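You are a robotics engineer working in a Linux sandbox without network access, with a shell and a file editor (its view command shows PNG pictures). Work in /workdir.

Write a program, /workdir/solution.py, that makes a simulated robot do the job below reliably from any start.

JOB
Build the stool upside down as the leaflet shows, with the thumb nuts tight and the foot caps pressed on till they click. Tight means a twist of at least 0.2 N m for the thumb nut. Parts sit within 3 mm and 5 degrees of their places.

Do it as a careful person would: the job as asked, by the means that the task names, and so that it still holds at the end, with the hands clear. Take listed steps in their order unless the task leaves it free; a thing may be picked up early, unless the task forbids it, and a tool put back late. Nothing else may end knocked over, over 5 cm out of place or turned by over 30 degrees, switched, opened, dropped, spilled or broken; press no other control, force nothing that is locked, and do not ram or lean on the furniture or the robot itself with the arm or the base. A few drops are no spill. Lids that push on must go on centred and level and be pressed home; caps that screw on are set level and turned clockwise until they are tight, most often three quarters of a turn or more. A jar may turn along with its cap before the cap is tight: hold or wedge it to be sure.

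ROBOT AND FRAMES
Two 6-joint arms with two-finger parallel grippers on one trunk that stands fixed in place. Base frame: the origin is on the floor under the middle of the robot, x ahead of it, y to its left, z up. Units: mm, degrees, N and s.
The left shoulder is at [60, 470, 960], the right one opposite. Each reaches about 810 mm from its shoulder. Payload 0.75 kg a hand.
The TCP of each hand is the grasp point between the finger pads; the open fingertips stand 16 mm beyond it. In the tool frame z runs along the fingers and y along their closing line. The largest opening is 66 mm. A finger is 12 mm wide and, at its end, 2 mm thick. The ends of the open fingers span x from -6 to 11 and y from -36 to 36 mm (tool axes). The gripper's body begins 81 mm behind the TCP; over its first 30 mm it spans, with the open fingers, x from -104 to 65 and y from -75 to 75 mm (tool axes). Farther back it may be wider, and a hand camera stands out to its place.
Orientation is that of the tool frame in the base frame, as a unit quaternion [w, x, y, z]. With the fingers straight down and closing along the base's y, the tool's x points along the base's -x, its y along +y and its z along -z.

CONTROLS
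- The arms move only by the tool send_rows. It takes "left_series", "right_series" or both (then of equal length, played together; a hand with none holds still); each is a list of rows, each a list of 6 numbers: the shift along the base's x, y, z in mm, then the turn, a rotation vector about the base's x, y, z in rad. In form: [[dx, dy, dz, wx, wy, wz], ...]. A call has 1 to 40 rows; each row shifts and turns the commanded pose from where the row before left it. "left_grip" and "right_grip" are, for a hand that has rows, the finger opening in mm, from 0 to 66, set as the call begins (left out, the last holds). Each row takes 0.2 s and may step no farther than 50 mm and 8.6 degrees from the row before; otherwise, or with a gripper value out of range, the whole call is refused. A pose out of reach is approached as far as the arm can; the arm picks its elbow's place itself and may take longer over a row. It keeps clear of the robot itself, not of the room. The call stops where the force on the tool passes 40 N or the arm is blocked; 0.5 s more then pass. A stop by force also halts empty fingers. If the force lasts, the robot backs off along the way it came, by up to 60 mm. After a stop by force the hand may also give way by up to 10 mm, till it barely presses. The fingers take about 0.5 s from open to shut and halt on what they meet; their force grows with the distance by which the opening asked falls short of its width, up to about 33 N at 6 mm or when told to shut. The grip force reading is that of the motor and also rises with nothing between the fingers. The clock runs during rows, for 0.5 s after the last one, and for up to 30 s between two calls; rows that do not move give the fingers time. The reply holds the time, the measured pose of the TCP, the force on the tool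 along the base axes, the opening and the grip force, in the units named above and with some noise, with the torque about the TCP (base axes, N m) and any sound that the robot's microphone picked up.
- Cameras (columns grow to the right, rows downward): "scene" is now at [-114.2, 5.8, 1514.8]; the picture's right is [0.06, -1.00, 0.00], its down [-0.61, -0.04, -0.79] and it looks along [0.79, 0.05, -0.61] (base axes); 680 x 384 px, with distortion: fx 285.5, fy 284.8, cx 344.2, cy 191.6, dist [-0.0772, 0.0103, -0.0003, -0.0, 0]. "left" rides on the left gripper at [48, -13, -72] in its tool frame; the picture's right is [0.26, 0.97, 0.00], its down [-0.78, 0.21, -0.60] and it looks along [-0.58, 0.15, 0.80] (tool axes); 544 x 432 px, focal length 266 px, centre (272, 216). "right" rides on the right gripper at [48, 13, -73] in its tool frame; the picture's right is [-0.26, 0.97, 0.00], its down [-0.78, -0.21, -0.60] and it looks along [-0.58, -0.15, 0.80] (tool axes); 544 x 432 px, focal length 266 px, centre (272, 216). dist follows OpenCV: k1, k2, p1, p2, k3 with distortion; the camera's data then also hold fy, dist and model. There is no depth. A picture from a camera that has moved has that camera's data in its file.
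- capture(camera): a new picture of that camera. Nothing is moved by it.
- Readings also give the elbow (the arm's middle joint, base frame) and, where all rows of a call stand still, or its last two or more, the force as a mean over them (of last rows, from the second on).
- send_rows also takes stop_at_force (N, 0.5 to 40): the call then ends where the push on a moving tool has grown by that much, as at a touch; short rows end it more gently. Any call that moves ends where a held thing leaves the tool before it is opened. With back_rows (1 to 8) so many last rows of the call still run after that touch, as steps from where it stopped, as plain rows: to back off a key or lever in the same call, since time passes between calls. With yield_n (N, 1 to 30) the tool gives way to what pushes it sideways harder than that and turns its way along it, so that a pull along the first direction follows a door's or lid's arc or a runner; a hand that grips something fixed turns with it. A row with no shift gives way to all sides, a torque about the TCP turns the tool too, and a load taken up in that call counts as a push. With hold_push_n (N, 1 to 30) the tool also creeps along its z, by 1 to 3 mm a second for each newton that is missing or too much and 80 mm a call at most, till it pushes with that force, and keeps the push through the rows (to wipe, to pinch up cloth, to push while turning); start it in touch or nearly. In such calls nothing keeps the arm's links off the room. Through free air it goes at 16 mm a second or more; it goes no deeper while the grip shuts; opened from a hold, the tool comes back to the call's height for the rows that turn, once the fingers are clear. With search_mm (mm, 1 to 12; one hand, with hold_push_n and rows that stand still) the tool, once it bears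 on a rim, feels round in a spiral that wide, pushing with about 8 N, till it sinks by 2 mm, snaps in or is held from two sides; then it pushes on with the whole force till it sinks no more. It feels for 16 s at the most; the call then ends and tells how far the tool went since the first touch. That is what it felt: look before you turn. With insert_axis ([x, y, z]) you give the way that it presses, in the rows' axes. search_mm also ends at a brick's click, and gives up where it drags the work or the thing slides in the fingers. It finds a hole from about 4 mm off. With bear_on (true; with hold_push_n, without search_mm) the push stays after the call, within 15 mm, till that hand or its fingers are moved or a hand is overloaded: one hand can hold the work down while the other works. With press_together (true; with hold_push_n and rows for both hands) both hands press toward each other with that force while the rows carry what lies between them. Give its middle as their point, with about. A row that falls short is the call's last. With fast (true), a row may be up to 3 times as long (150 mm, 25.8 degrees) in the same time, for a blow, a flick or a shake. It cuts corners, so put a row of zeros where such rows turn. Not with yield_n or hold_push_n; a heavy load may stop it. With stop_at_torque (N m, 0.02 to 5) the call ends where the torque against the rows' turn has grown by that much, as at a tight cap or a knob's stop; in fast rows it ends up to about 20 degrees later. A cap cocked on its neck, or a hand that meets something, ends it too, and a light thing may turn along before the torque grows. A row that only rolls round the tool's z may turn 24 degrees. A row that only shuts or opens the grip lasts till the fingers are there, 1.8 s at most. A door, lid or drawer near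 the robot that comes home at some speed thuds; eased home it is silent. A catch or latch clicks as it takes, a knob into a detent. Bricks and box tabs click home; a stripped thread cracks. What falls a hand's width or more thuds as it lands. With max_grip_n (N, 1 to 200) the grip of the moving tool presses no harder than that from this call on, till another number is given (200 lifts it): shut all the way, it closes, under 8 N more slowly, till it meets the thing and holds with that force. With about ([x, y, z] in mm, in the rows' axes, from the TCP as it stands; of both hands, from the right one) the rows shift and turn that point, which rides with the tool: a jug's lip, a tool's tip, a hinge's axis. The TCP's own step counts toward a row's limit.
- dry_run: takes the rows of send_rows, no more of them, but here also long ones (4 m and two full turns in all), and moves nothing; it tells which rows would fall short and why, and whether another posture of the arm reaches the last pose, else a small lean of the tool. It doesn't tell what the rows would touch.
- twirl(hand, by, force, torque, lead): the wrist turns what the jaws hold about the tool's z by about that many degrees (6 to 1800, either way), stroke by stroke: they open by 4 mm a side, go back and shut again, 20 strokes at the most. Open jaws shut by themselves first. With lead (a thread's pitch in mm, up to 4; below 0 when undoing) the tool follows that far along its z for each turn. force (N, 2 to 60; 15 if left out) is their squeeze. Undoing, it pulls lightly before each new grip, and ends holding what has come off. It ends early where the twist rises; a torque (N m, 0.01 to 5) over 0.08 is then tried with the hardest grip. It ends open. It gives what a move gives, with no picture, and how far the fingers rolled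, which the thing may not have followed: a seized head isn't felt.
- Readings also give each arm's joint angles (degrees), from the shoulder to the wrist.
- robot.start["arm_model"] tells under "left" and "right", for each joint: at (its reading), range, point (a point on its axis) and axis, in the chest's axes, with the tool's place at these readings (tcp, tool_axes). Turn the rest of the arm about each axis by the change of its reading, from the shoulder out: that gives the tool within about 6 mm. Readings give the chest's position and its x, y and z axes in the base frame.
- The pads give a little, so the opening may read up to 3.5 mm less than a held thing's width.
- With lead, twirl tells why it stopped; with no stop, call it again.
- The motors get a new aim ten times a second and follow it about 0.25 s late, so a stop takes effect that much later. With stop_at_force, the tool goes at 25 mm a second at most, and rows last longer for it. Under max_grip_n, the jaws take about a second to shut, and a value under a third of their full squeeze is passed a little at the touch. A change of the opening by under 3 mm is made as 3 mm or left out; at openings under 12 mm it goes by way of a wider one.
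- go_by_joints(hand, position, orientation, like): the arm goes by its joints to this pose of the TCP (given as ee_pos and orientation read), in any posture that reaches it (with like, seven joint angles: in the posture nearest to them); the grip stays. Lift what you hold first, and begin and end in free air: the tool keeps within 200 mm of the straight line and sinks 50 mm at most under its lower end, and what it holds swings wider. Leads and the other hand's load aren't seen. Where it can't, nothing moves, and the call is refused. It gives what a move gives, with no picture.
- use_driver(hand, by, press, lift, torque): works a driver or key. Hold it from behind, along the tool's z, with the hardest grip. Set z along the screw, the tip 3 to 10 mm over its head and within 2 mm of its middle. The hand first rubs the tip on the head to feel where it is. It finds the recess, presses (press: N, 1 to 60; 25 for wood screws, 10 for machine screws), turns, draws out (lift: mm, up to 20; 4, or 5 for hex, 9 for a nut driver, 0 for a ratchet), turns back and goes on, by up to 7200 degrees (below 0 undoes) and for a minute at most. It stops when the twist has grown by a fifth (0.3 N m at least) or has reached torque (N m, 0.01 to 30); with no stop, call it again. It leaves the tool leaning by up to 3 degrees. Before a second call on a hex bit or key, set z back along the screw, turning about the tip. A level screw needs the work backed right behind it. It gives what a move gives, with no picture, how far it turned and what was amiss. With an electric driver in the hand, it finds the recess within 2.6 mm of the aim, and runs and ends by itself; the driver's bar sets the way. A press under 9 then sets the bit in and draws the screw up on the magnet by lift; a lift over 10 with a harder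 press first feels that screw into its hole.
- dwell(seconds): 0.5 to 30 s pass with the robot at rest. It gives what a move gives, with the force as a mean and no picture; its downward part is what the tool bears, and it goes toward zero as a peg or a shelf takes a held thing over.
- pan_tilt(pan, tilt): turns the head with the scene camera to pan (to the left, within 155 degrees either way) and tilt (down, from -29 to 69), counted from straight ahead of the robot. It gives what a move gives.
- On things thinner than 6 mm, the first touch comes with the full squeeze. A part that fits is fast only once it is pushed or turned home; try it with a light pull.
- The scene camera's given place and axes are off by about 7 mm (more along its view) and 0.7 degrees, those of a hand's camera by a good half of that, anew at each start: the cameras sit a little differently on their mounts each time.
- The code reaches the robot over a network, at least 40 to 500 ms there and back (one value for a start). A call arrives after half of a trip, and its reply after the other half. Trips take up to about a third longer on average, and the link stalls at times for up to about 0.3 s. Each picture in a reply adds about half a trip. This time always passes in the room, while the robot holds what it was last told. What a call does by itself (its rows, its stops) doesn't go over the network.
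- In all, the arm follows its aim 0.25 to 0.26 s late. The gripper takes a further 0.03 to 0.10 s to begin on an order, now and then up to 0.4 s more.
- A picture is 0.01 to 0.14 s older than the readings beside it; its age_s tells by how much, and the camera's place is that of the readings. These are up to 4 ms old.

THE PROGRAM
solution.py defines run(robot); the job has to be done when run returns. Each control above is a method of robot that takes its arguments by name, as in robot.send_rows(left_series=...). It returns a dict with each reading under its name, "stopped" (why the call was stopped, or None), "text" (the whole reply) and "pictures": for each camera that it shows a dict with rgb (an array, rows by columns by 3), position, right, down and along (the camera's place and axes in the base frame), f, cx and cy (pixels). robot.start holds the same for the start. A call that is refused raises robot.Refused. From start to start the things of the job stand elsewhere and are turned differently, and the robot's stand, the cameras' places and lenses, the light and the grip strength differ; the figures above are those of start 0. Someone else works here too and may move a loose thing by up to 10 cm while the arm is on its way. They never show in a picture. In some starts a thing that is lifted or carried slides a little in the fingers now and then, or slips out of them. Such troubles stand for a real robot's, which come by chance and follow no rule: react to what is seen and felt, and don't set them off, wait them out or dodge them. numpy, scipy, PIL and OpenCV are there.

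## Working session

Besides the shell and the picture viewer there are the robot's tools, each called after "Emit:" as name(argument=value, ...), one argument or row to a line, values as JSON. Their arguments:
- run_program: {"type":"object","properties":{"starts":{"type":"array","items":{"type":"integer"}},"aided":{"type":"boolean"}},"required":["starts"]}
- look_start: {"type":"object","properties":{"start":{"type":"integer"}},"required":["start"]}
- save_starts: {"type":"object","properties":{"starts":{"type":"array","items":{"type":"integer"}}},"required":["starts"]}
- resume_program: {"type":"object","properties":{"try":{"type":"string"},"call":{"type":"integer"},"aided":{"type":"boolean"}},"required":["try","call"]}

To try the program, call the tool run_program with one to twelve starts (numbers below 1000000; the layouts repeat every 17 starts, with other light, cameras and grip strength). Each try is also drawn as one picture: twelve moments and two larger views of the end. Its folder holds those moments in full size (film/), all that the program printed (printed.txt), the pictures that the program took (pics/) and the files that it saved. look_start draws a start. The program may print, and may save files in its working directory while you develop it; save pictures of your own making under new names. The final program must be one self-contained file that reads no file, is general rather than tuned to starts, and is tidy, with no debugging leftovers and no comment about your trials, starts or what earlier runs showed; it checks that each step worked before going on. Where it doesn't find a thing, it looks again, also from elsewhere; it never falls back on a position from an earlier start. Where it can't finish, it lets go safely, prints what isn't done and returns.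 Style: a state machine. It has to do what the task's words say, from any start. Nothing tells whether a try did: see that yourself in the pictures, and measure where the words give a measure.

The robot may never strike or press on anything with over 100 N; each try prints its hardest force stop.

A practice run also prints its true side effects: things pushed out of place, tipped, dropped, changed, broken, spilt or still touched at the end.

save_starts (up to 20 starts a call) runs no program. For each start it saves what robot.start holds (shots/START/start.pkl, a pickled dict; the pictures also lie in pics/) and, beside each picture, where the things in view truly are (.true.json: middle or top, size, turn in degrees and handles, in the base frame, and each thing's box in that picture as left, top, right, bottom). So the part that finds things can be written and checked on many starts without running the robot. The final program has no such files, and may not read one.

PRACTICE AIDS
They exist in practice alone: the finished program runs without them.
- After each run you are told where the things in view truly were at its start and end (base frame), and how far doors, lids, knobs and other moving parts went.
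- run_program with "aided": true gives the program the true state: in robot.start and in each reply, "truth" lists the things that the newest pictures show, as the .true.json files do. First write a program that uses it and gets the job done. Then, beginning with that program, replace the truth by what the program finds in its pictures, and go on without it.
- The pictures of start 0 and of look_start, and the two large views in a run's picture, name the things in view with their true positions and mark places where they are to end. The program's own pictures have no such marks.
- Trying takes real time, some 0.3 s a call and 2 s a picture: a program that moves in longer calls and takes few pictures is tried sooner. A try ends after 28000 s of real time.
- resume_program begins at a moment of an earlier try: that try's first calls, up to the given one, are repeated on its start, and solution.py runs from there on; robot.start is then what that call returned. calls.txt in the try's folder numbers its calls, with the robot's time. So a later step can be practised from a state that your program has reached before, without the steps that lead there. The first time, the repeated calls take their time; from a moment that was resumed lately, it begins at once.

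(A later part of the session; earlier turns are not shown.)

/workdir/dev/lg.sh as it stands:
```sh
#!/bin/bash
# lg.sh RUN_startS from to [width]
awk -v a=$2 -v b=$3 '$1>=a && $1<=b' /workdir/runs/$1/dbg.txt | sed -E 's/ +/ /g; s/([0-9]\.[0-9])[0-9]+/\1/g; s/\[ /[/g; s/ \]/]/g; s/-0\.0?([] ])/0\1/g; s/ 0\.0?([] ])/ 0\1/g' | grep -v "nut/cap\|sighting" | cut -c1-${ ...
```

```bash
cd /workdir; cat src/c_fit.py src/f_belief.py; sed -n 1,113p src/b_pic.py
```

```text
# ---------------------------------------------------------------- fitting shapes to pictures

class Edges:
    """Points on a shape's edges, each with the line in a picture on which it was found."""

    def __init__(self, picture, shape, pose, reach, screens=(), step=3.0):
        eye = pose.inv(picture.pose.t)
        found = [self._sample(part, eye, picture.f / step) for part in shape]
        self.part = np.concatenate([np.full(len(f[0]), k) for k, f in enumerate(found)])
        self.edge, self.along, self.points, tangents, self.outline = (np.concatenate(c) for c in zip(*found))
        world = pose(self.points)
        self.pixels = picture.project(world)
        keep = picture.shows(self.pixels) & (picture.pose.inv(world)[:, 2] > 15)
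        for other, place in [(shape, pose), *screens]:
            index = np.flatnonzero(keep)
            local, other_eye = place.inv(world[index]), place.inv(picture.pose.t)
            for part in other:
                if isinstance(part, Solid):
                    keep[index[part.hides(local, other_eye)]] = False
        ahead = picture.project(pose(self.points + 0.05 * tangents))
        normals = unit((ahead - self.pixels)[:, ::-1] * (1, -1))
        inward = np.array([part.centre for part in shape])[self.part] - self.points
        inward = picture.project(pose(self.points + 0.05 * unit(inward))) - self.pixels
        self.normals = normals * -np.sign(np.sum(normals * inward, 1))[:, None]
        self.shift, self.weight = np.zeros((2, len(world)))
        self.slack = np.maximum(0.55 * picture.f / np.linalg.norm(self.points - eye, axis=1), 1)
        self._keep(keep)
        paints = np.array([part.paint for part in shape])[self.part]
        for paint in np.unique(paints):
            k = paints == paint
            self.shift[k], self.weight[k] = picture.seek(self.pixels[k], self.normals[k], self.outline[k], paint, reach)
        self.expected = len(self.points)
        self.rims = [(paint, self.points[k], self.normals[k]) for paint in np.unique(paints) for k in [self.outline & (paints == paint)]]
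        self._keep(self.weight > 0.05)
        self.pixels = self.pixels + self.normals * self.shift[:, None]

    @staticmethod
    def _sample(part, eye, density):
        index, outline = part.edges(eye)
        a, b = part.starts[index], part.ends[index]
        length = np.minimum(np.linalg.norm(unit(a - eye) - unit(b - eye), axis=1) * density, 60)
        ends = np.cumsum(length)
        total = length.sum()
        count = max(int(total), min(int(2.5 * total), 20))
        marks = (np.arange(count) + 0.5) * total / max(count, 1)
        k = np.searchsorted(ends, marks)
        along = 1 - (ends[k] - marks) / length[k]
        return index[k], along, a[k] + along[:, None] * (b - a)[k], unit(b - a)[k], outline[k]

    def _keep(self, keep):
        for name in ("part", "edge", "along", "points", "outline", "pixels", "normals", "shift", "weight", "slack"):
            setattr(self, name, getattr(self, name)[keep])

    def misfit(self, picture, pose, camera=None):
        return np.sum((picture.project(pose(self.points), camera) - self.pixels) * self.normals, 1)

    def support(self, picture, pose):
        """The share of the edges in view that the picture bears out."""
        return np.sum((abs(self.misfit(picture, pose)) < self.slack) & (self.weight > 0.2)) / max(self.expected, 1)

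    def closeness(self, picture, pose):
        """Like the support, but the higher the nearer and the clearer the edges are."""
        return np.sum(np.sqrt(self.weight) * np.exp(-(self.misfit(picture, pose) / (0.6 * self.slack)) ** 2)) / self.expected

    def equations(self, picture, pose, scale):
        """Normal equations for a shift and turn of the shape; a common thickening of its outline is left free."""
        world = pose(self.points)
        seen = picture.pose.inv(world)
        slope = np.c_[self.normals, -np.sum(self.normals * seen[:, :2], 1) / seen[:, 2]] * picture.f / seen[:, 2:]
        slope = slope @ picture.pose.r.T
        rows = np.c_[slope, np.cross(world - pose.t, slope), self.outline]
        misfit = self.misfit(picture, pose)
        scale = np.maximum(scale, 0.44 * self.slack)
        weight = self.weight / (1 + (misfit / scale) ** 2) / (0.6 * np.maximum(scale, 0.5)) ** 2
        weight *= (1 + len(weight) / 12) ** -0.6
        normal, pull = rows.T @ (rows * weight[:, None]), rows.T @ (weight * misfit)
        share = normal[:6, 6] / (normal[6, 6] + 0.25 ** -2)
        return normal[:6, :6] - np.outer(share, normal[6, :6]), pull[:6] - share * pull[6]


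# ---------------------------------------------------------------- what is known, and how well

def spread(shift, tilt, yaw=None):
    """Standard deviations of a pose, from mm along its three axes and degrees."""
    return np.r_[np.broadcast_to(shift, 3), np.radians([tilt, tilt, tilt if yaw is None else yaw])]


def carried(pose_r, lever):
    """Maps a shift and turn in the given axes to the shift and turn of a point at the end of the lever."""
    rates = np.zeros((6, 6))
    rates[:3, :3] = rates[3:, 3:] = pose_r
    rates[:3, 3:] = np.cross(pose_r.T, lever).T
    return rates


class Belief:
    """A Kalman filter over the errors of the arms and the poses of the things."""

    def __init__(self):
        self.cov = np.zeros((0, 0))
        self.members = []

    def add(self, member, sigmas):
        count = len(self.cov)
        member.block = np.arange(count, count + len(sigmas))
        self.cov = np.pad(self.cov, (0, len(sigmas)))
        self.members.append(member)
        self.fade(member.block, sigmas)

    def fade(self, block, sigmas, kept=0.0):
        """Forgets all but a share of what was learnt about these entries."""
        self.cov[block] *= kept
        self.cov[:, block] *= kept
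        self.cov[block, block] += (1 - kept ** 2) * np.square(sigmas)

    def loosen(self, thing, sigmas, pivot=None, kept=1.0):
        """Allows for the thing having shifted and turned about a point, both in the frame of what bears it."""
        lever = carried(np.eye(3), np.zeros(3) if pivot is None else thing.pose.t - pivot)
        self.fade(thing.block, 0, kept)
        self.cov[np.ix_(thing.block, thing.block)] += lever @ np.diag(np.square(sigmas)) @ lever.T

    def hand_over(self, thing, bearer, pose, sigmas, pivot=None):
        thing.bearer, thing.pose = bearer, pose
        self.loosen(thing, sigmas, pivot, 0.0)

    def correct(self, change):
        for member in self.members:
            member.correct(change[member.block])

    def observe(self, rates, miss, sigmas):
        """Learns that what changes at these rates is off by so much."""
        lead = self.cov @ rates.T
        gain = np.linalg.solve(rates @ lead + np.diag(np.square(sigmas)), lead.T).T
        self.cov -= gain @ lead.T
        self.correct(gain @ miss)

    def between(self, thing, camera):
        """How the thing moves in the camera's view with each entry."""
        origin = thing.place.t
        return thing.rates(origin, len(self.cov)) - camera.rates(origin, len(self.cov))

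    def blur(self, thing, camera, picture, cov):
        """By how many pixels the thing may be off in the picture."""
        rates = self.between(thing, camera)
        place, local = thing.place, rates @ cov @ rates.T
        points = place(np.vstack([part.starts[::max(len(part.starts) // 6, 1)] for part in thing.shape[:4]]))
        points = points[picture.shows(picture.project(points), -150)]
        worst = 0.0
        for point in points:
            lever = carried(np.eye(3), point - place.t)[:3]
            worst = max(worst, np.sqrt(np.trace(lever @ local @ lever.T) / 2) / max(np.linalg.norm(point - picture.pose.t), 60))
        return worst * picture.f

    def fit(self, picture, camera, things, screens, least=0.0):
        """Fits the things to the picture and learns from those that it bears out. Returns their support."""
        support = {}
        while things:
            total, cov, found = self._converge(picture, camera, things, screens)
            support.update({t: e.support(picture, t.place) for t, e in found.items() if e.expected >= 12})
            doubted = [t for t in things if t in support and support[t] < max(t.kind.least_support, least)]
            if not doubted:
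                self.cov = (cov + cov.T) / 2
                break
            self.correct(-total)
            picture.pose = camera.place
            things = [t for t in things if t not in doubted]
        return support

    def _converge(self, picture, camera, things, screens):
        total, cov = np.zeros(len(self.cov)), self.cov
        widest = {t: 26.0 for t in things}
        for stage in range(7):
            reach = {t: float(np.clip(round(2.5 * self.blur(t, camera, picture, cov) + 1.5), 2 + (stage == 0), widest[t])) for t in things}
            if stage:
                reach = {t: max(reach[t], round(0.35 * widest[t])) for t in things}
            widest = {t: max(2.0, round(0.7 * reach[t])) for t in things}
            found = {}
            for t in things:
                others = [(s.shape, s.place) for s in screens if s is not t]
                found[t] = Edges(picture, t.shape, t.place, reach[t], others)
            used = [t for t in things if found[t].expected >= 12 and len(found[t].points) >= 5]
            if not used:
                break
            for step in range(3):
                rates = np.vstack([self.between(t, camera) for t in used])
                scales = [reach[t] * (0.4, 0.28, 0.22)[step] for t in used]
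                normals, pulls = zip(*(found[t].equations(picture, t.place, s) for t, s in zip(used, scales)))
                normal, lead = linalg.block_diag(*normals), self.cov @ rates.T
                gain = np.linalg.solve(np.eye(len(rates)) + rates @ lead @ normal, lead.T).T
                change = gain @ (normal @ rates @ total - np.concatenate(pulls))
                self.correct(change - total)
                total, picture.pose = change, camera.place
            cov = self.cov - gain @ normal @ lead.T
            if max(reach.values()) <= 2:
                break
        return total, cov, found


class Thing:
    """Something with a pose relative to what bears it: the table, the seat or a hand."""

    def __init__(self, pose, bearer=None, kind=None):
        self.kind, self.pose, self.bearer = kind, pose, bearer
        self.loose, self.clarity, self.troubles = True, 0.0, 0

    @property
    def shape(self):
        return self.kind.shape

    @property
    def place(self):
        return self.bearer.place * self.pose if self.bearer else self.pose

    @property
    def tipped(self):
        return self.place.lean > (12 if self.kind.small else 4)

    def correct(self, change):
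        self.pose = self.pose.nudged(change)

    def rates(self, point, size):
        rates = self.bearer.rates(point, size) if self.bearer else np.zeros((6, size))
        rates[:, self.block] += carried(self.bearer.place.r if self.bearer else np.eye(3), point - self.place.t)
        return rates


# ---------------------------------------------------------------- pictures

TABLE_CHROMA = np.array([-0.17, -0.10])


class Picture:
    """A pinhole picture, with the likelihood of each material at each pixel."""

    def __init__(self, data, cast=None):
        self.f = float(data["f"])
        self.centre = np.array([data["cx"], data["cy"]]) - 0.5
        axes = np.array([data["right"], data["down"], data["along"]], float).T
        self.given = Pose(Rotation.from_matrix(axes).as_matrix(), data["position"])
        self.pose = self.given
        rgb = np.asarray(data["rgb"])
        self.size = np.array(rgb.shape[1::-1])
        if data.get("dist") is not None:
            lens = np.array([[self.f, 0, self.centre[0]], [0, data.get("fy", self.f), self.centre[1]], [0, 0, 1]])
            ideal = lens.copy()
            ideal[1, 1] = self.f
            rgb = cv2.undistort(rgb, lens, np.asarray(data["dist"], float), None, ideal)
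        self.rgb = rgb.astype(np.float32)
        self.smooth = cv2.GaussianBlur(self.rgb, (0, 0), 0.6)
        self.blocked, self.claimed = np.zeros((2,) + rgb.shape[:2], np.uint8)
        self.blurred = {}
        self._sort_colours(cast)

    def _sort_colours(self, cast):
        soft = cv2.GaussianBlur(self.rgb, (0, 0), 0.9) + 4
        chroma = np.log(soft[..., [0, 2]] / soft[..., 1:2])
        self.grey = soft.mean(2)
        guess = TABLE_CHROMA + ((0.0, -0.09) if cast is None else cast)
        lit = (self.grey > 45) & (chroma[..., 0] < guess[0] + 0.09)
        greens = chroma[lit & (np.linalg.norm(chroma - guess, axis=2) < 0.17)]
        self.cast = guess - TABLE_CHROMA
        if len(greens) > 4000:
            guess = np.median(greens, 0)
            self.cast = np.median(greens[np.linalg.norm(greens - guess, axis=1) < 0.07], 0) - TABLE_CHROMA
        red, blue = np.moveaxis(chroma - self.cast.astype(np.float32), 2, 0)
        green = sigmoid((-red - 0.075) / 0.02)
        self.bluish = blue > 0.08
        wood = sigmoid((red - 0.10) / 0.025) * sigmoid((red + 0.52 * blue) / 0.018)
        gold = sigmoid((-blue - 0.17) / 0.03) * sigmoid((red + 0.03) / 0.025) * (1 - wood)
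        neutral = np.clip(1 - green - wood - gold, 0, 1)
        self.level = float(np.percentile(self.grey[green > 0.5], 70)) if np.sum(green > 0.5) > 4000 else 110.0
        light = np.clip(np.log(4 * self.grey / self.level) / 1.5, 0, 1)
        hued = np.maximum(green, (wood + gold) * sigmoid((self.grey - 24) / 2))
        self.paint = {"green": green, "wood": wood, "gold": gold, "steel": neutral * (0.3 + 0.7 * light),
                      "black": (1 - hued) * (1 - 0.5 * light ** 2), "dark": -np.log(self.grey) / 1.2}

    def shade(self, paint, blur):
        if (paint, blur) not in self.blurred:
            self.blurred[paint, blur] = cv2.GaussianBlur(self.paint[paint], (0, 0), blur)
        return self.blurred[paint, blur]

    def project(self, points, pose=None):
        seen = (pose or self.pose).inv(points)
        return seen[..., :2] / np.maximum(seen[..., 2:], 1e-3) * self.f + self.centre

    def rays(self, pixels):
        flat = (np.asarray(pixels, float) - self.centre) / self.f
        return np.concatenate([flat, np.ones_like(flat[..., :1])], -1) @ self.pose.r.T

    def on_level(self, pixels, z):
        rays = self.rays(pixels)
        return self.pose.t + rays * ((z - self.pose.t[2]) / np.minimum(rays[..., 2:], -1e-3))

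    def shows(self, pixels, margin=3):
        inside = np.all((pixels > margin) & (pixels < self.size - 1 - margin), -1)
        return inside & (read_at(self.blocked, pixels) == 0)

    def cover(self, mask, corners, margin=2):
        """Marks in the mask what a convex thing with these corners covers."""
        seen = self.pose.inv(corners)
        if np.sum(seen[:, 2] > 5) < 3:
            return
        seen[:, 2] = np.maximum(seen[:, 2], 5)
        hull = cv2.convexHull(np.clip(self.project(self.pose(seen)), -2e4, 2e4).round().astype(np.int32))
        cv2.fillConvexPoly(mask, hull, 1)
        cv2.polylines(mask, [hull], True, 1, 2 * margin + 1)

    def seek(self, pixels, normals, outline, paint, reach):
        """How far along each normal the edge lies, and how far that is to be trusted."""
        steps = np.arange(-reach - 4, reach + 4.01, 0.5)
        line = pixels[:, None] + steps[None, :, None] * normals[:, None]
        across = normals[:, None, ::-1] * (0.9, -0.9)
        colour = sum(read_at(self.smooth, line + k * across) for k in (-1, 0, 1)) / 3
        slope = np.linalg.norm(np.gradient(colour, 0.5, axis=1), axis=2)
        strength = slope / np.sqrt(colour.mean(2) + 20)
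        inner = np.cumsum(read_at(self.paint[paint], line), 1)
        drop = np.zeros_like(inner)
        drop[:, 6:-6] = (2 * inner[:, 6:-6] - inner[:, :-12] - inner[:, 12:]) / 6
        peak = (slope >= np.roll(slope, 1, 1)) & (slope > np.roll(slope, -1, 1)) & (abs(steps) <= reach)
        clear = strength / (strength + 0.8)
        merit = np.where(outline[:, None], np.clip(drop - 0.12, 0, 0.6) / 0.6 * np.sqrt(clear), 0.7 * clear * (strength > 0.3))
        merit = merit * peak * (1 - 0.5 * (steps / reach) ** 2)
        best = np.clip(merit.argmax(1), 2, len(steps) - 3)
        rows = np.arange(len(pixels))
        before, top, after = (slope[rows, best + k] for k in (-2, 0, 2))
        shift = steps[best] + np.clip(0.5 * (after - before) / np.maximum(2 * top - before - after, 1e-6), -0.5, 0.5)
        usable = self.shows(pixels + normals * shift[:, None])
        return shift, merit[rows, best] * usable


def read_at(image, pixels):
    flat = np.asarray(pixels, np.float32).reshape(-1, 2)
    count = len(flat)
    padded = np.zeros((count // 1024 + 1, 1024, 2), np.float32)
    padded.reshape(-1, 2)[:count] = flat
    values = cv2.remap(image, padded, None, cv2.INTER_LINEAR, borderMode=cv2.BORDER_REPLICATE)
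    return values.reshape((-1,) + image.shape[2:])[:count].reshape(np.shape(pixels)[:-1] + image.shape[2:])
```

```bash
cd /workdir; cat src/g_arm.py; cat dev/tr.py dev/views.py dev/relook.py; cat dev/ev.sh
```

```text
# ---------------------------------------------------------------- an arm with its hand and camera

GRIP = np.array([3.0, 0.0, 14.0])
FINGER_EDGES = [((8.13, 2.34, 16), (17.41, 22.43, -30), 0.5, 16), ((8, 0, 16.3), (-1, 0, 16.3), 0.85, 6),
                ((-1.79, 0, 16), (-25.75, 6.71, -50), 0.95, 20)]
FINGER_HULLS = [np.array([(8.2, 0, 16.3), (-1.9, 0, 16.3), (8.2, 2.3, 16.3), (-1.9, 2.3, 16.3), (-30, 7.9, -62), (-19, 34, -62),
                          (17.4, 22.4, -30), (21, 3.8, -21), (20, 8, -62), (20, 34, -62)]),
                np.array([(x, y, z) for x, z in ((20, -38), (26, -41), (30, -46), (32, -52), (29, -66), (0, -66)) for y in (7, 25)])]
OFFSETS, BASE, FLEX, WRIST, LOCAL = slice(0, 6), slice(6, 12), slice(12, 18), slice(18, 24), slice(24, 30)
LOCAL_SPREAD = spread(0.6, 0.12)
USUAL_LOADS = np.array([0, 6.5, 3.4, 0, 0.15, 0])
STIFFNESS = np.array([1.7, 3.0, 4.5, 1.0, 1.5, 0.5])
MOST_LAG = 6.3
SHIFT_GRID = np.array(list(itertools.product(range(-4, 5), repeat=3)))


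def quaternion_pose(position, q):
    return Pose(Rotation.from_quat([q[1], q[2], q[3], q[0]]).as_matrix(), position)


class Arm:
    """Knows where the hand truly is from the readings, and makes up for the friction of the joints."""

    def __init__(self, name, start, belief):
        self.name, self.side, self.belief = name, SIDES[name], belief
        self.shoulder = np.array([60.0, 470.0 * self.side, 960.0])
        self.signs = np.array([-self.side, 1, 1, -self.side, 1, -self.side])
        self.errors = np.zeros(30)
        belief.add(self, np.r_[1.8, 1.2, 1.2, 4, 3, 5, spread(2.5, 0.2, 0.01), 0, 0.15, 0.3, 1.5, 1.5, 0, spread(0.8, 0.2), LOCAL_SPREAD])
        self.q = None
        self.read(start)
        self.aim = self.q.copy()
        self.bias, self.ripple = np.zeros((2, 6))
        self.load, self.load_at, self.strength = 0.0, GRIP, 10.3
        picture = Picture(start["pictures"][name])
        self.cast = picture.cast
        self.given_mount = quaternion_pose(start[name + "_ee_pos"], start[name + "_orientation"]).inv * picture.given
        self.camera = Thing(self.given_mount, self)
        belief.add(self.camera, np.zeros(6))
        self.held, self.parked, self.sliding = None, False, False

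    # readings

    def read(self, reply):
        told = np.array(reply[self.name + "_joint angles"])[[0, 1, 3, 4, 5, 6]] * self.signs
        self.width, self.squeeze = reply[self.name + "_gripper_width"], reply[self.name + "_gripper_force"]
        self.force = np.array(reply[self.name + "_wrist_force"])
        self.note(quaternion_pose(reply[self.name + "_ee_pos"], reply[self.name + "_orientation"]), told, 0.04)

    def note(self, tool, told, sigma):
        """Takes the joint angles from a reading of the tool's pose and a coarser one of their own."""
        links = Links(self.shoulder, told)
        scale = 1 / spread(0.06, 0.035)
        rows = np.vstack([links.rates(links.tool.t) * scale[:, None], np.eye(6) / sigma])
        q = told + np.linalg.lstsq(rows, np.r_[tool.minus(links.tool) * scale, np.zeros(6)], rcond=None)[0]
        if self.q is not None:
            kept = math.exp(-np.linalg.norm((q - self.q) * (1, 1, 0.7, 0.5, 0.5, 0.3)) / 20)
            self.belief.fade(self.block[LOCAL], LOCAL_SPREAD, kept)
            self.errors[LOCAL] *= kept
        self.q = q
        self.correct(0)

    # the true pose

    def correct(self, change):
        if np.any(change) or np.isscalar(change):
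            self.errors += change
            self.place = self.true_pose(self.q)

    def true_links(self, q):
        loads = Links(self.shoulder, q).loads() - USUAL_LOADS
        return Links(self.shoulder, q + self.errors[OFFSETS] + self.errors[FLEX] * loads), loads

    def true_pose(self, q):
        base = Pose(None, self.shoulder).nudged(self.errors[BASE]) * Pose(None, -self.shoulder)
        return (base * self.true_links(q)[0].tool * Pose().nudged(self.errors[WRIST])).nudged(self.errors[LOCAL])

    def rates(self, point, size):
        links, loads = self.true_links(self.q)
        joints, lever = links.rates(point), point - self.place.t
        rates = np.zeros((6, size))
        rates[:, self.block] = np.c_[joints, carried(np.eye(3), point - self.shoulder), joints * loads,
                                     carried(self.place.r, lever), carried(np.eye(3), lever)]
        return rates

    def joints_for(self, tool, near):
        """The readings at which the tool truly has this pose."""
        offsets, goal = self.errors[OFFSETS], tool
        for _ in range(3):
            near = solve_joints(self.shoulder, goal, None if near is None else near + offsets) - offsets
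            if past_ends(near, 0):
                raise NoWay("out of reach")
            goal = goal.nudged(tool.minus(self.true_pose(near)))
        return near

    # the camera

    def finger_points(self):
        points, tangents = [], []
        for side, (a, b, share, count) in itertools.product((1, -1), FINGER_EDGES):
            a, b = ((np.array(p) + (0, self.width / 2, 0)) * (1, side, 1) for p in (a, b))
            points.append(a + (b - a) * np.linspace(0.06, share, count)[:, None])
            tangents.append(np.tile(unit(b - a), (count, 1)))
        return np.vstack(points), np.vstack(tangents)

    def find_mount(self, picture):
        """Finds where the camera sits on the hand from the outline of the fingers. Returns how well that fits."""
        points, tangents = self.finger_points()
        inner = np.c_[np.full(len(points), 5.0), np.sign(points[:, 1]) * (self.width / 2 + 4), np.minimum(points[:, 2], 10) - 3]

        def outline(mount):
            pixels = picture.project(points, mount)
            normals = unit((picture.project(points + 0.01 * tangents, mount) - pixels)[:, ::-1] * (1, -1))
            return pixels, normals * -np.sign(np.sum(normals * (picture.project(inner, mount) - pixels), 1))[:, None]

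        pixels, normals = outline(self.given_mount)
        shown = picture.shows(pixels, 10)
        shifts = np.array(list(itertools.product(np.arange(-14.0, 15), repeat=3)))
        tried = picture.project(points[shown] - shifts[:, None], self.given_mount)
        dark = picture.shade("dark", 1.5)
        contrast = read_at(dark, tried - 2 * normals[shown]) - read_at(dark, tried + 2 * normals[shown])
        error = np.r_[shifts[np.argmax(np.clip(contrast, 0, 0.5).sum(1) - 0.01 * np.sum(shifts ** 2, 1))], 0, 0, 0]
        for reach in (7, 4, 2.5):
            pixels, normals = outline(self.given_mount.nudged(error))
            shift, weight = picture.seek(pixels, normals, np.ones(len(pixels), bool), "dark", reach)
            pixels = pixels + normals * shift[:, None]

            def misfit(e):
                off = np.sum((picture.project(points, self.given_mount.nudged(e)) - pixels) * normals, 1)
                return np.r_[off * np.sqrt(weight) * 8 / reach, e / spread(6.0, 0.3)]

            error = optimize.least_squares(misfit, error, loss="soft_l1", x_scale=spread(1.0, 0.3)).x
        self.camera.pose = self.given_mount.nudged(error)
        return np.mean((abs(shift) < 1) & (weight > 0.2))

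    def develop(self, data):
        """A picture from the hand's camera, placed where it truly was taken and with the fingers masked."""
        picture = Picture(data, self.cast)
        self.cast = picture.cast
        self.note(picture.given * self.given_mount.inv, self.q, 1.0)
        self.mask_fingers(picture, self.width)
        return picture

    def mask_fingers(self, picture, width):
        picture.pose = self.camera.place
        for hull, side in itertools.product(FINGER_HULLS, (1, -1)):
            picture.cover(picture.blocked, self.place((hull + (0, width / 2, 0)) * (1, side, 1)))

    # friction and strength

    @property
    def bears(self):
        """Whether the hand bears down on something."""
        return self.force[2] + self.load > 7.5

    def burden(self, q):
        links = Links(self.shoulder, q)
        return links.burden(self.load, links.tool(self.load_at))

    def pinned(self, q):
        """Whether the shoulder can only hold and lower its load in this posture, not raise it."""
        return (self.burden(q) > self.strength) & (not self.sliding)

    def within_strength(self, path):
        """The path with the elbow doing the lifting wherever the shoulder cannot."""
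        made = [self.q]
        for q in path:
            made.append(with_shoulder_at(self.shoulder, q, made[-1][1]) if q[1] < made[-1][1] and self.pinned(made[-1]) else q)
        return made[1:]

    def band(self, q):
        """For each joint, where it comes to rest relative to its aim: the middle and half the width."""
        links = Links(self.shoulder, q)
        own = links.loads()[1]
        extra = links.moments(links.tool(self.load_at)) * self.load
        middle = np.array([0, 0.55 + 0.13 * own, 0.3, 0, 0, 0]) + extra / STIFFNESS + self.bias
        return middle, np.array([0.17, 0.3 + 0.125 * own, 0.4, 0.12, 0.2, 0.15]) + abs(extra) * (0, 0.125, 0.07, 0.1, 0.1, 0)

    def strain(self):
        """Where each joint stands relative to the middle of its band, and the band's half width."""
        middle, slack = self.band(self.q)
        return self.q - self.aim - middle - self.ripple, slack

    def at_rest(self, rest, slack):
        """The nearest place in its band at which each joint can stand."""
        return np.clip(rest, -slack, slack + (0, 9 * self.pinned(self.q), 0, 0, 0, 0))

    def pent_up(self, point):
        """How far this point would move if nothing held it."""
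        rest, slack = self.strain()
        return Links(self.shoulder, self.q).rates(point)[:3] @ (self.at_rest(rest, slack) - rest)

    def aims_along(self, path):
        """Aims that take the joints through these angles."""
        rest, slack = self.strain()
        aims, before, push = [], self.q, -np.clip(rest / slack, -1, 1) * (abs(rest) < 1.5 * slack)
        if self.pinned(self.q):
            push[1] = min(push[1], 0)
        for q in path:
            moved = abs(q - before) > 0.3 * np.minimum(slack, 0.5)
            push = np.where(moved, np.sign(q - before), push)
            before = np.where(moved, q, before)
            middle, slack = self.band(q)
            aims.append(q - middle + push * slack)
        return aims

    def shift_for(self, point, wanted, scale):
        """The plain shift of the command that comes nearest to the wanted move of a point, and the move it gives."""
        links = Links(self.shoulder, self.q)
        rates, to_joints = links.rates(point), np.linalg.inv(links.rates(links.tool.t))[:, :3]
        rest, slack = self.strain()
        rest, best = self.at_rest(rest, slack), wanted[:3]
        for step in (1.6, 0.5, 0.15):
            shifts = best + step * SHIFT_GRID
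            turns = shifts @ to_joints.T
            moves = (self.at_rest(rest - turns, slack) - rest + turns) @ rates.T
            wound_up = beyond(self.q[1] - self.aim[1] - turns[:, 1], MOST_LAG, 0.1)
            k = np.argmin(np.sum(((moves - wanted) / scale) ** 2, 1) + 0.01 * np.sum(shifts ** 2, 1) + wound_up)
            best = shifts[k]
        return best, moves[k]

    def learn(self, before, rate):
        """After a move through free air, a joint that was just moving stands at the edge of its band."""
        rest, slack = self.strain()
        moving = abs(self.q - before) > 0.25 * np.minimum(slack, 0.6)
        miss = rest - np.where(moving, -np.sign(self.q - before) * slack, self.at_rest(rest, slack))
        lasting = rate * np.clip(miss, -0.8, 0.8)
        self.bias += lasting
        self.ripple += miss - lasting

    def rows(self, aims):
        """The rows that lead the command through these aims, cut up where a step is too long."""
        rows = []
        for aim in aims:
            for count in itertools.count(1):
                poses = [Links(self.shoulder, self.aim + (aim - self.aim) * k / count).tool for k in range(count + 1)]
                steps = np.array([b.minus(a) for a, b in zip(poses, poses[1:])])
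                if np.all(np.linalg.norm(steps[:, :3], axis=1) < 49) and np.all(np.linalg.norm(steps[:, 3:], axis=1) < 0.148):
                    break
            rows += steps.tolist()
            self.aim = aim
        return rows
# tr.py RUN from to name : truth of the thing of this name nearest to the nearer hand, per call, with the read TCP
import sys,pickle,numpy as np
from scipy.spatial.transform import Rotation
run,a,b,name,hand=sys.argv[1],int(sys.argv[2]),int(sys.argv[3]),sys.argv[4],sys.argv[5]
f=open(f'/workdir/runs/{run}/calls.pkl','rb'); last=None
while True:
    try: c,n,kw,r=pickle.load(f)
    except EOFError: break
    if hand+'_ee_pos' in r: at=np.array(r[hand+'_ee_pos']); q=r[hand+'_orientation']; R=Rotation.from_quat([*q[1:],q[0]]).as_matrix(); w=r[hand+'_gripper_width']; F=r[hand+'_wrist_force']
    if a<=c<=b and n=='capture' and r.get('truth'):
        T=[t for t in r['truth'] if name in t['name']]
        if T:
            t=min(T,key=lambda t:np.linalg.norm(np.array(t['centre'])-at))
            print(c,t['centre'],'tilt',t['tilt'],'yaw',t['yaw'],'in read tool',((t['centre']-at)@R).round(1),'w',w,'F',F)
exec(open('/workdir/dev/lib.py').read())
import time
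def load_view(f):
    g=globals()
    class U(pickle.Unpickler):
        def persistent_load(s,i): return None if i[0]=='robot' else g[i[1]] if i[0]=='g' else g[i[1]][i[2]]
    job,thing,pics,point,truth=U(open(f,'rb')).load(); P=[]
    for rgb,f_,c,pose,cast,blocked in pics:
        p=Picture(dict(f=f_,cx=c[0]+.5,cy=c[1]+.5,right=pose.r[:,0],down=pose.r[:,1],along=pose.r[:,2],position=pose.t,rgb=rgb),cast); p.blocked=blocked
        job.world.traces(p,thing.kind); P.append(p)
    return job,thing,P,point,truth
def files(*runs): return [f for r in runs for f in sorted(glob.glob(f'/workdir/runs/{r}/views/*.pkl'),key=lambda f:(f.split('/')[-3],int(os.path.basename(f)[:-4])))]
def tag(f): return f.split('/')[-3][9:]+':'+os.path.basename(f)[:-4]
def crop(p,point,items=(),mm=24,size=168):
    c=p.project(point); h=mm*p.f/np.linalg.norm(point-p.pose.t); k=size/2/h
    up=p.project(point+Z)-c; a=math.atan2(up[0],-up[1]); R=np.array([[math.cos(a),-math.sin(a)],[math.sin(a),math.cos(a)]])/k
    A=np.c_[R,c-R@(size/2,size/2)]
    im=cv2.warpAffine(p.rgb,A,(size,size),flags=cv2.INTER_CUBIC|cv2.WARP_INVERSE_MAP); im=np.clip(255*(np.clip(im,0,255)/255)**.6,0,255).astype('uint8')
    for kind,pose in items:
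        e=Edges(p,kind.shape,pose,2,(),2.); 
        eye=pose.inv(p.pose.t); pts=np.vstack([Edges._sample(part,eye,p.f/3)[2] for part in kind.shape])
        hid=np.zeros(len(pts),bool)
        for part in kind.shape:
            if isinstance(part,Solid): hid|=part.hides(pts,eye)
        for u in (p.project(pose(pts[~hid]))-A[:,2])@np.linalg.inv(R).T: cv2.circle(im,tuple(int(round(x)) for x in u),0,(0,255,255),-1)
    return im
if __name__=='__main__' and sys.argv[0].endswith('views.py'):
    ims=[]
    for f in files(*sys.argv[1:]):
        job,thing,P,point,truth=load_view(f)
        if len(P)<2: continue
        c=centre_of_blot(P,thing.kind,point)
        row=np.hstack([crop(p,c,size=150) for p in P]+[np.zeros((150,150,3),'uint8')]*(3-len(P))); cv2.putText(row,tag(f)+' '+thing.kind.name,(2,12),0,.45,(255,255,0),1); ims.append(row)
    tile(ims[:27],'/tmp/m.png',3,False)
exec(open('/workdir/dev/lib.py').read())
import copy
def setup(run,call):
    ks=sorted(int(os.path.basename(f)[:-4]) for f in glob.glob(f'/workdir/runs/{run}/states/*.pkl'))
    k=max(k for k in ks if k<call); job=load_job(run,k); C=calls(run)
    rep=[r for c,n,kw,r in C if c<call and 'left_ee_pos' in r][-1]
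    for arm in job.arms: arm.read(rep)
    name=next(kw['camera'] for c,n,kw,r in C if c==call)
    arm=next(a for a in job.arms if a.name==name)
    return job,arm,arm.develop(pic_at(run,call))
if __name__=='__main__':
  run=sys.argv[1]
  for call in map(int,sys.argv[2:]):
    for s,a in ((0.6,0.12),(2,0.4),(4,0.8)):
        job,arm,p=setup(run,call); before=arm.place; cam=arm.camera.place
        b=arm.block[LOCAL]; job.belief.cov[b,b]+=spread(s,a)**2
        near=[t for t in job.world.things if t.shape and np.linalg.norm(t.place.t-p.pose.t)<400+150*(t.kind is SEAT) and p.shows(p.project(t.place(t.kind.inside)),-40).any()]
        sup=job.belief.fit(p,arm.camera,near,near)
        print(call,s,D(arm.place.minus(before)).round(1),' '.join('%s %.2f'%(t.kind.name[:4],v) for t,v in sup.items()),'q',arm.q.round())
#!/bin/bash
# ev.sh RUN_startS [from] [pattern]: main events
awk -v a=${2:-0} '$1>=a' /workdir/runs/$1/dbg.txt | grep -E "${3:-UPSET|DROPPED|sized up|[0-9] PICK [a-z]|gone|=== (SEARCH|RECOVER|GIVE)|thud}" | sed -E 's/ +/ /g; s/([0-9]\.[0-9]{2})[0-9]+/\1/g; s/([0-9]{2})\.[0-9]*/\1/g; s/\[ /[/g; s/ \]/]/g; s/cpu.*//; s/Upset//' | cut -c1-120
```

```bash
cd /workdir; bash dev/lg.sh 032_start4 1185 1245 170 | cut -c1-190; python3 dev/tr.py 032_start4 1185 1245 nut left;  python3 dev/tr.py 032_start4 1185 1245 nut right | head -3
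```

```text
1185 2789.7 in hand 0.3 -> 0.7 [0 0.1 -1.6 -1.9 -12.9 0.8]
1185 2789.7 look l [-0.5 0.1 -0.1 0 0 0.1] seat 0.7 leg 0.5 stra 0.6 wash 0.7 | held 0.7 [0.2 0.1 -2.0 -1.4 -13.3 0.8]
1185 2789.7 entered [-1.9 0.9 10.2] 12.9
1185 2789.7 lower [-1.9 0.9 6.7 -8.7 -9.3 -0.7] pent [1.9 3.2 -0.3] F [-0.6 -3.1 5.2]
1186 2791.9 nudge [1.9 -0.9 -6.4 0 0. 0] by [0.3 0.3 -13.1] exp [1.8 -0.9 -6.1 -0.2 -0.3 0.1] got [2.4 -1.0 -3.1 -0.3 -0.5 0]
1186 2791.9 lower [0.5 -0.1 3.5 -9.1 -9.9 -0.6] pent [1.9 3.0 -3.0] F [-3.4 -0.7 3.2]
1187 2793.2 nudge [-0.5 0.1 -1.5 0 0. 0] by [-2.2 -2.7 -0.5] exp [-0.5 0.1 -1.4 0 0.1 0.1] got [-0.2 0 -1.4 0 0 0.2]
1187 2793.2 lower [0.3 0 2.1 -9.0 -10. -0.4] pent [-0.5 0.8 -3.2] F [-4. 1.3 2.8]
1188 2794.6 nudge [-0.3 0 -1.5 0 0. 0] by [-0.1 0 -1.4] exp [-0.2 0.2 -1.1 0 0.0 0] got [0.1 -0.3 -0.2 0 0 0.1]
1188 2794.6 lower [0.5 -0.4 1.9 -9.1 -10.0 -0.3] pent [-0.6 1.0 -4.] F [-3.5 1.5 5.7]
1189 2796.0 nudge [-0.5 0.4 -1.5 0 0. 0] by [0.1 -0.7 0.3] exp [-0.4 0.4 -1.3 0.1 0.1 0] got [-0.1 -0.1 -0.3 0 0 0.0]
1189 2796.0 lower [0.3 -0.5 1.6 -9.1 -10.0 -0.3] pent [-1.5 1.6 -5.5] F [-3.4 1. 4.7]
1189 2796.0 down [0.3 -0.5 5.1] 13.6
1192 2801.0 follow l 5 miss [0 0.1 -0.1 0 0.1 0] F [2.8 -4.6 -1.5]
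1192 2801.0 === CHECK cpu 235 04:20:56
1193 2801.0 look l [-0.2 -0.1 -0.1 0 0 0.1] seat 0.7 leg 0.6 stra 0.4 wash 0.7
1193 2801.0 CHECK washer 0.7 [0.1 -0.6 -0.7 -0.8 0.4 -0.2]
1193 2801.0 === CHOOSE cpu 236 04:20:57
1193 2801.0 direct nut [608.8 -469.7 740.5] -> [468.5 -121.4 772.6] right 0.9 apart 4.0
1193 2801.0 === PICK cpu 237 04:20:59
1193 2801.0 PICK nut [608.8 -469.7 740.5] right cost 0.9 tilt 0 to [468.5 -121.4 772.6] slot
1193 2801.0 route l to [300. 600. 1060.] q [29. -16. 107. 0 89. 9.] length 760 least gap 20.1
1194 2808.6 follow l 19 miss [-0.3 -0.4 0.3 0.1 -0.1 -0.1] F [2.5 0.9 0.8]
1194 2808.6 route r to [611.8 -469.8 810.5] q [1. 50. 60. -1. 70. 2.] length 471 least gap 36.3
1195 2812.3 follow r 13 miss [0.1 0.4 -0.3 0.1 0.2 0.3] F [-6. -0.4 0.6]
1196 2812.3 look r [0.0 0 0.1 0 0 0.] nut 0.6
1197 2815.0 follow r 4 miss [-0.1 0 0.0 0.1 0.1 0] F [1.5 0 0.3]
1198 2815.0 look r [0.0 -0.2 0.3 0 0 0] nut 0.4
1199 2817.5 follow r 3 miss [0.1 0.4 -0.1 0.1 0.5 0] F [-2.5 0.1 0.7]
1200 2817.5 look r [-0.2 -0.2 0 0.0 0 0] nut 0.6
1201 2819.6 nudge [3.2 -1.2 3.3 0 -0.8 0.3] by [6.2 -3.7 6.5] exp [3.1 -1.2 3.2 0 0.3 0] got [5.6 -2.7 4.2 0 -0.1 0.3]
1202 2820.9 nudge [-2.4 1.5 -0.8 -0.1 -0.7 0] by [-2.4 4.7 6.5] exp [-2.1 1.4 -1.1 0 0.4 0] got [-2.3 2.4 -2.3 0 0.4 0]
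1203 2822.3 follow r 1 miss [-0.1 -0.2 -0.1 0 0.0 -0.1] F [5.5 0.5 -2.3]
1203 2822.3 joints [-0.1 -0.9 1.4 0 -1.1 -0.1] got [1.1 -1.9 4.1 0 -0.3 -0.1]
1204 2823.6 nudge [-1.3 0.9 -2.6 0 -0.7 0] by [-1.3 4.1 -2.6] exp [-1.2 0.8 -2.6 0 0 0] got [-0.7 2.2 -1.9 0 0 0]
1205 2825.0 nudge [-0.5 -1.2 -0.7 0 -0.6 0] by [-0.5 -4.4 -0.7] exp [-0.5 -1.1 -0.7 0 0 0] got [0.1 -1.7 0.2 0 0 0]
1206 2827.1 gripped nut 24.6 31.3 [1.3 -0.7 1.1 0 0.4 0]
1207 2829.2 follow r 5 miss [-0.1 0.1 -0.6 0 0.2 -0.4] F [-0.5 0.6 -3.3]
1208 2829.2 in hand 0.5 -> 0.4 [0.5 -0.9 0.5 3.8 9.8 -0.1]
1208 2829.2 look r [0. 0 0. 0 0. 0] nut 0.5 | held 0.5 [-0.2 -0.1 0.1 0.1 0.6 0]
1208 2829.2 === FIT cpu 238 04:21:16
1208 2829.2 route r to [468.6 -117.5 835.0] q [41. 46. 63. 0 72. -45.] length 631 least gap 18.6
1209 2835.9 follow r 20 miss [0.4 0 0.7 0.1 -0.4 0.3] F [-4.5 -4.6 0.7]
1210 2835.9 look r [0 0 -0.1 0 -0.1 0] seat 0.6 leg 0.9 leg 0.5 leg 0.5 stra 0.2 stra 0.9 wash 0.9 nut 0.5 wash 0.6 | held 0.5 [-0.4 -0.1 0.3 0.3 -0.4 0]
1211 2838.6 follow r 3 miss [0.1 0 0.2 0 0 0.2] F [-3.8 -4.1 -0.2]
1212 2838.6 in hand 0.4 -> 0.5 [-0.9 0.5 -0.8 -2.3 -4.8 0.1]
1212 2838.6 look r [0.1 0.1 -0.1 0 0.0 0] seat 0.5 leg 0.7 leg 0.5 leg 0.5 stra 0.8 wash 0.8 nut 0.4 wash 0.6 | held 0.4 [0 -0.2 0.1 0.2 -0.2 -0.1]
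1213 2838.6 in hand 0.4 -> 0.5 [-0.4 0.2 -1.1 -0.9 -3.5 0]
1213 2838.6 look r [0 0 0.0 0 0. 0] seat 0.5 leg 0.9 leg 0.5 leg 0.5 stra 0.8 wash 0.8 nut 0.4 wash 0.6 | held 0.4 [0 -0.1 0.1 0.1 -0.1 0]
1213 2838.6 feel [0.2 1.2 5.7 0.5 -0.2 0] pent [0.6 -0.6 0]
1214 2842.0 nudge [-0.2 -1.2 -1.8 0 0. 0] by [0 -3.3 0.7] exp [-0.2 -1.2 -1.8 0 0 0] got [1.3 -1.9 -1.5 0 -0.1 0]
1214 2842.0 feel [1.5 -0.7 4.1 0.5 -0.4 0] pent [0.1 -0.1 0]
1215 2843.3 nudge [-1.5 0.7 -1.2 0 0. 0] by [-3.0 2.5 2.0] exp [-1.5 0.7 -0.6 0 0 0.0] got [-1.6 0.8 -0.6 0 0.1 0]
1215 2843.3 feel [-0.1 0.1 3.5 0.4 -0.3 0] pent [0.2 -0.2 0]
1216 2844.7 nudge [0.1 -0.1 -7.5 0 0. 0] by [4.3 -0.5 -11.9] exp [0.1 0 -7.1 -0.1 0.1 0] got [0.3 -0.4 -6.8 -0.1 0 0.0]
1216 2844.7 feel [0.2 -0.3 -3.3 0.2 -0.2 0] pent [0.0 0 0]
1217 2844.7 in hand 0.4 -> 0.5 [-0.6 0.4 -1.2 -1.6 -4.4 0.6]
1217 2844.7 look r [0.0 -0.2 0 0.0 0 0.0] seat 0.5 leg 0.5 leg 0.5 stra 0.7 wash 0.5 nut 0.4 wash 0.6 | held 0.4 [0.0 0 0.2 0 0.4 0]
1217 2844.7 entered [1.4 -0.1 6.1] 0.2
1217 2844.7 lower [1.4 -0.1 0.1 0.1 -0.1 0] pent [0.7 -0.6 0] F [-3.8 -3. 0.6]
1218 2846.9 nudge [-1.4 0.1 -3.5 0 0. 0] by [-1.2 2.8 -2.2] exp [-1.2 0.2 -2.8 -0.1 0.1 -0.1] got [-0.5 0.2 -0.3 -0.1 -0.1 0]
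1218 2846.9 lower [0.8 0 -0.2 0 -0.3 0] pent [0.0 -0.3 -2.4] F [-6.3 -5.7 3.2]
1219 2848.3 nudge [-0.8 0 -1.5 0 0. 0] by [-2.4 -1.3 1.5] exp [-0.8 -0.1 -1.6 0 0 0] got [-0.1 0.3 -0.2 0 0 0]
1219 2848.3 lower [0.7 0.4 -0.5 0 -0.3 0] pent [0.0 -0.2 -0.8] F [1.2 1.4 8.2]
1220 2849.6 nudge [-0.7 -0.4 -2.3 0 0. 0] by [-0.8 -0.4 -2.8] exp [-0.7 -0.4 -2.5 0 0 0] got [-0.9 0 -2.0 0 0 0]
1220 2849.6 lower [-0.2 0.5 -2.5 0 -0.4 0] pent [0 -0.3 -1.0] F [0.8 1.5 9.7]
1220 2849.6 down [-0.2 0.5 3.4] 0.4
1222 2852.7 follow r 4 miss [0.0 0.4 -1.1 0.1 0.5 0] F [-0.9 0.1 -2.3]
1223 2852.7 in hand 0.5 -> 0.5 [-1.5 0.8 -0.5 -3.4 -6.7 1.0]
1223 2852.7 look r [-0.1 0 -0.2 0 0 0] seat 0.7 leg 0.8 leg 0.5 leg 0.5 stra 0.8 wash 1.0 nut 0.5 wash 0.6 | held 0.5 [0 0 0.2 0.1 0.1 0]
1224 2855.2 follow r 2 miss [0.1 -0.2 -0.1 0 -0.4 0.3] F [3.8 4.8 -0.8]
1225 2855.2 in hand 0.5 -> 0.5 [-1.5 0.9 -0.8 -3.5 -6.9 1.1]
1225 2855.2 look r [0.1 0 0 0.0 0 0] seat 0.7 leg 0.8 leg 0.5 leg 0.5 stra 0.8 wash 0.9 nut 0.5 wash 0.6 | held 0.5 [0 0 0.2 0 0.3 0]
1226 2857.4 nudge [-3.0 -3.0 -4.2 -0.3 0.6 0.1] by [-2.6 -2.4 -2.3] exp [-3.1 -2.7 -4.0 -0.1 0.1 0] got [-3.6 -3.1 -3.7 -0.3 0.1 0]
1227 2857.4 in hand 0.4 -> 0.4 [-0.7 0.6 -0.9 -2.6 -4.4 0.8]
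1227 2857.4 look r [-0.1 0 0 0 0.0 0] seat 0.5 leg 0.8 leg 0.5 leg 0.5 stra 0.8 wash 0.8 nut 0.4 wash 0.7 | held 0.4 [0 0 0.3 0 0.5 0]
1227 2857.4 feel [0.4 0.3 7.0 -0.2 -0.4 -0.1] pent [-1.1 -0.4 -0.3]
1228 2859.7 nudge [-0.4 -0.3 -11.0 0 0. 0] by [-1.6 -2.6 -17.4] exp [-0.4 -0.4 -10.1 0.5 -0.5 0] got [-2.4 -1.8 -9.0 0.1 -0.4 -0.1]
1228 2859.7 feel [-1.9 -1.5 -1.9 -0.1 -0.8 -0.2] pent [0.5 0 -1.3]
1229 2861.1 nudge [1.9 1.5 -0.3 0 0. 0] by [2.3 -1.8 -5.5] exp [1.9 1.4 0 0.4 -0.4 0] got [3.4 -1.1 -0.7 0.3 -0.4 -0.2]
1229 2861.1 feel [1.5 -2.6 -2.7 0.2 -1.2 -0.5] pent [0.8 0.2 -0.7]
1230 2861.1 in hand 0.4 -> 0.5 [-1.8 0.4 -1.3 -1.8 -8.9 0.3]
1230 2861.1 look r [0.1 0.1 -0.2 0 0 0.0] seat 0.5 leg 0.6 leg 0.6 stra 0.7 wash 0.8 nut 0.4 wash 0.6 | held 0.4 [0.1 0 0.0 0 0.4 0]
1230 2861.1 entered [2.9 -2.6 6.8] 1.1
1232 2864.8 follow r 3 miss [0.0 0.1 -0.4 0.1 0.1 0] F [-1. -0.9 -2.5]
1233 2864.8 in hand 0.4 -> 0.5 [-1.6 0.9 -1.1 -3.5 -8.2 0.8]
1233 2864.8 look r [-0.1 0 0 0.0 0 0] seat 0.7 leg 0.8 leg 0.5 leg 0.5 stra 0.8 wash 0.9 nut 0.4 wash 0.6 | held 0.4 [0 0 0.1 0 0.1 0]
1234 2867.3 follow r 2 miss [0.2 0.3 -0.1 -0.1 0 0.1] F [-5. -5.2 0]
1235 2867.3 in hand 0.4 -> 0.4 [-2.1 0.1 -1.0 -0.3 -10.0 0]
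1235 2867.3 look r [0.2 0 0.1 0 0 0] seat 0.5 leg 0.6 leg 0.5 leg 0.6 stra 0.8 wash 0.9 nut 0.4 wash 0.5 | held 0.4 [0 0 0 0.1 0.1 0]
1236 2869.6 nudge [-0.4 -2.1 0.7 0.1 0.1 -0.1] by [2.0 -1.4 2.5] exp [-0.2 -1.7 0.1 -0.2 0.2 0] got [-1.0 -0.1 0.7 -0.3 0 0.2]
1237 2869.6 in hand 0.5 -> 0.5 [-0.6 0.3 -2.0 -1.0 -5.9 0.6]
1237 2869.6 look r [-0.1 0 -0.1 0 0 0] seat 0.5 leg 0.7 leg 0.5 leg 0.5 stra 0.8 wash 1.0 nut 0.5 wash 0.6 | held 0.5 [0 0 0.2 0 0.4 0]
1237 2869.6 feel [-0.5 2.4 6.5 -0.5 0 0.4] pent [-0.2 0.4 0]
1238 2871.9 nudge [0.5 -2.4 -2.2 0 0. 0] by [2.1 -5.2 -2.2] exp [0.5 -2.4 -2.3 0 0 0.0] got [2.7 -4.3 -0.1 -0.1 0 0]
1238 2871.9 feel [2.1 -1.9 6.3 -0.7 -0.1 0.3] pent [-0.1 0.2 -0.8]
1239 2873.2 nudge [-2.1 1.9 -2.1 0 0. 0] by [-0.2 3.5 -1.6] exp [-2.0 1.8 -2.0 -0.1 0.1 0.2] got [-0.2 0.1 -0.3 0 0 0.0]
1239 2873.2 feel [1.9 -1.7 5.9 -0.7 -0.1 0.4] pent [-2.1 1.6 -1.9]
1240 2874.6 nudge [-1.9 1.7 -1.9 0 0. 0] by [-1.3 2.1 -1.3] exp [-1.8 1.6 -1.9 0 0.1 0] got [-1.9 1.7 -1.4 -0.1 0.1 0]
1240 2874.6 feel [0 0 4.5 -0.8 0 0.3] pent [-1.7 1.8 -2.0]
1241 2875.9 nudge [0.0 0 -8.5 0 0. 0] by [-3.0 -2.7 -11.7] exp [0.0 0 -8.2 0.4 -0.5 0] got [0.1 0.4 -8.2 0.4 -0.5 0]
1241 2875.9 feel [0.0 0.3 -3.6 -0.3 -0.6 0.3] pent [-1.6 1.1 -2.0]
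1242 2875.9 in hand 0.4 -> 0.5 [-1.5 0.7 -1.7 -2.8 -8.2 1.1]
1242 2875.9 look r [0.2 0.1 0 0.0 0 0] seat 0.5 leg 0.5 leg 0.5 stra 0.7 wash 0.7 nut 0.4 wash 0.6 | held 0.4 [0.0 0 0 0 0.1 0]
1242 2875.9 entered [2.0 0.5 5.8] 0.6
1242 2875.9 lower [2.0 0.5 -0.1 -0.2 -0.4 0.3] pent [-2.3 1.1 -2.0] F [0.7 2.1 1.3]
1243 2878.1 nudge [-2.0 -0.5 -1.5 0 0. 0] by [-1.7 -0.2 -2.1] exp [-2.0 -0.4 -3.2 0 0 0] got [-1.9 0 -2.3 -0.1 0 0]
1243 2878.1 lower [0.1 0.5 -2.4 -0.4 -0.4 0.2] pent [-2.1 0.8 -1.8] F [0.7 3.9 1.7]
1244 2879.4 nudge [-0.1 -0.5 -1.5 0 0. 0] by [2.8 -2.1 0] exp [-0.1 -0.5 -1.3 -0.1 0.1 0] got [-0.4 0 -0.7 0 0 0]
1244 2879.4 lower [-0.2 0.5 -3.1 -0.4 -0.4 0.3] pent [0.1 -0.9 -1.4] F [-1.3 0 0.5]
1244 2879.4 down [-0.2 0.5 2.8] 0.6
1185 [331.0, -286.0, 748.0] tilt 0 yaw -111.0 in read tool [ -82.6 -311.8  107. ] w 18.8 F [-0.6, -3.1, 5.2]
1193 [331.0, -286.0, 748.0] tilt 0 yaw -111.0 in read tool [ -78.6 -307.9  148. ] w 31.9 F [2.8, -4.6, -1.5]
1196 [331.0, -286.0, 748.0] tilt 0 yaw -111.0 in read tool [ 312.7 -816.3  337.2] w 31.9 F [2.8, 0.6, -0.5]
1198 [331.0, -286.0, 748.0] tilt 0 yaw -111.0 in read tool [ 312.4 -816.3  337.3] w 31.9 F [2.0, 0.7, 1.2]
1200 [331.0, -286.0, 748.0] tilt 0 yaw -111.0 in read tool [ 312.  -816.3  337.3] w 31.9 F [2.3, 1.7, 0.8]
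1208 [331.0, -286.0, 748.0] tilt 0 yaw -111.0 in read tool [ 311.2 -817.1  336.1] w 31.9 F [0.7, 0.4, 0.1]
1210 [469.0, -121.0, 815.0] tilt 1 yaw -64.0 in read tool [ 120.  -715.6  275. ] w 31.9 F [0.7, 1.6, 0.2]
1212 [472.0, -122.0, 798.0] tilt 1 yaw -64.0 in read tool [ 118.4 -716.8  292.3] w 31.9 F [1.0, 0.7, 0.5]
1213 [472.0, -122.0, 798.0] tilt 1 yaw -64.0 in read tool [ 118.4 -716.8  292.3] w 31.9 F [1.0, 0.7, 0.5]
1217 [473.0, -124.0, 789.0] tilt 1 yaw -64.0 in read tool [ 119.6 -719.   300.4] w 31.9 F [0.3, -0.1, 0.3]
1223 [474.0, -120.0, 806.0] tilt 0 yaw -64.0 in read tool [ 116.2 -716.5  284.1] w 31.9 F [0.9, 0.7, 0.7]
1225 [475.0, -121.0, 804.0] tilt 1 yaw -64.0 in read tool [ 115.6 -717.8  286.3] w 31.9 F [0.5, 0.2, 0.5]
1227 [472.0, -123.0, 800.0] tilt 1 yaw -64.0 in read tool [ 119.3 -718.3  290.1] w 31.9 F [0.3, -0.2, -1.0]
1230 [474.0, -126.0, 791.0] tilt 2 yaw -64.0 in read tool [ 119.  -721.3  299.5] w 31.9 F [0.6, 0.2, 0.5]
1233 [474.0, -124.0, 807.0] tilt 2 yaw -64.0 in read tool [ 117.2 -720.2  283.6] w 31.9 F [0.3, 0.0, -0.2]
1235 [472.0, -122.0, 799.0] tilt 1 yaw -64.0 in read tool [ 118.8 -717.3  291.4] w 31.9 F [-0.7, 0.5, 0.1]
1237 [472.0, -121.0, 800.0] tilt 1 yaw -63.0 in read tool [ 118.4 -716.4  290.4] w 31.9 F [0.5, 0.3, -0.2]
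1242 [473.0, -123.0, 790.0] tilt 2 yaw -63.0 in read tool [ 118.6 -718.1  300.7] w 31.9 F [0.6, 0.6, 0.1]
1185 [334.0, -571.0, 748.0] tilt 0 yaw -130.0 in read tool [-25.2  82.7 308.1] w 66.1 F [1.3, -0.1, 0.0]
1193 [334.0, -571.0, 748.0] tilt 0 yaw -130.0 in read tool [-24.7  83.2 308.6] w 66.1 F [-0.1, 0.3, -1.0]
1196 [611.0, -471.0, 748.0] tilt 0 yaw -152.0 in read tool [ 4.6  1.5 59.4] w 38.1 F [-6.0, -0.4, 0.6]
```

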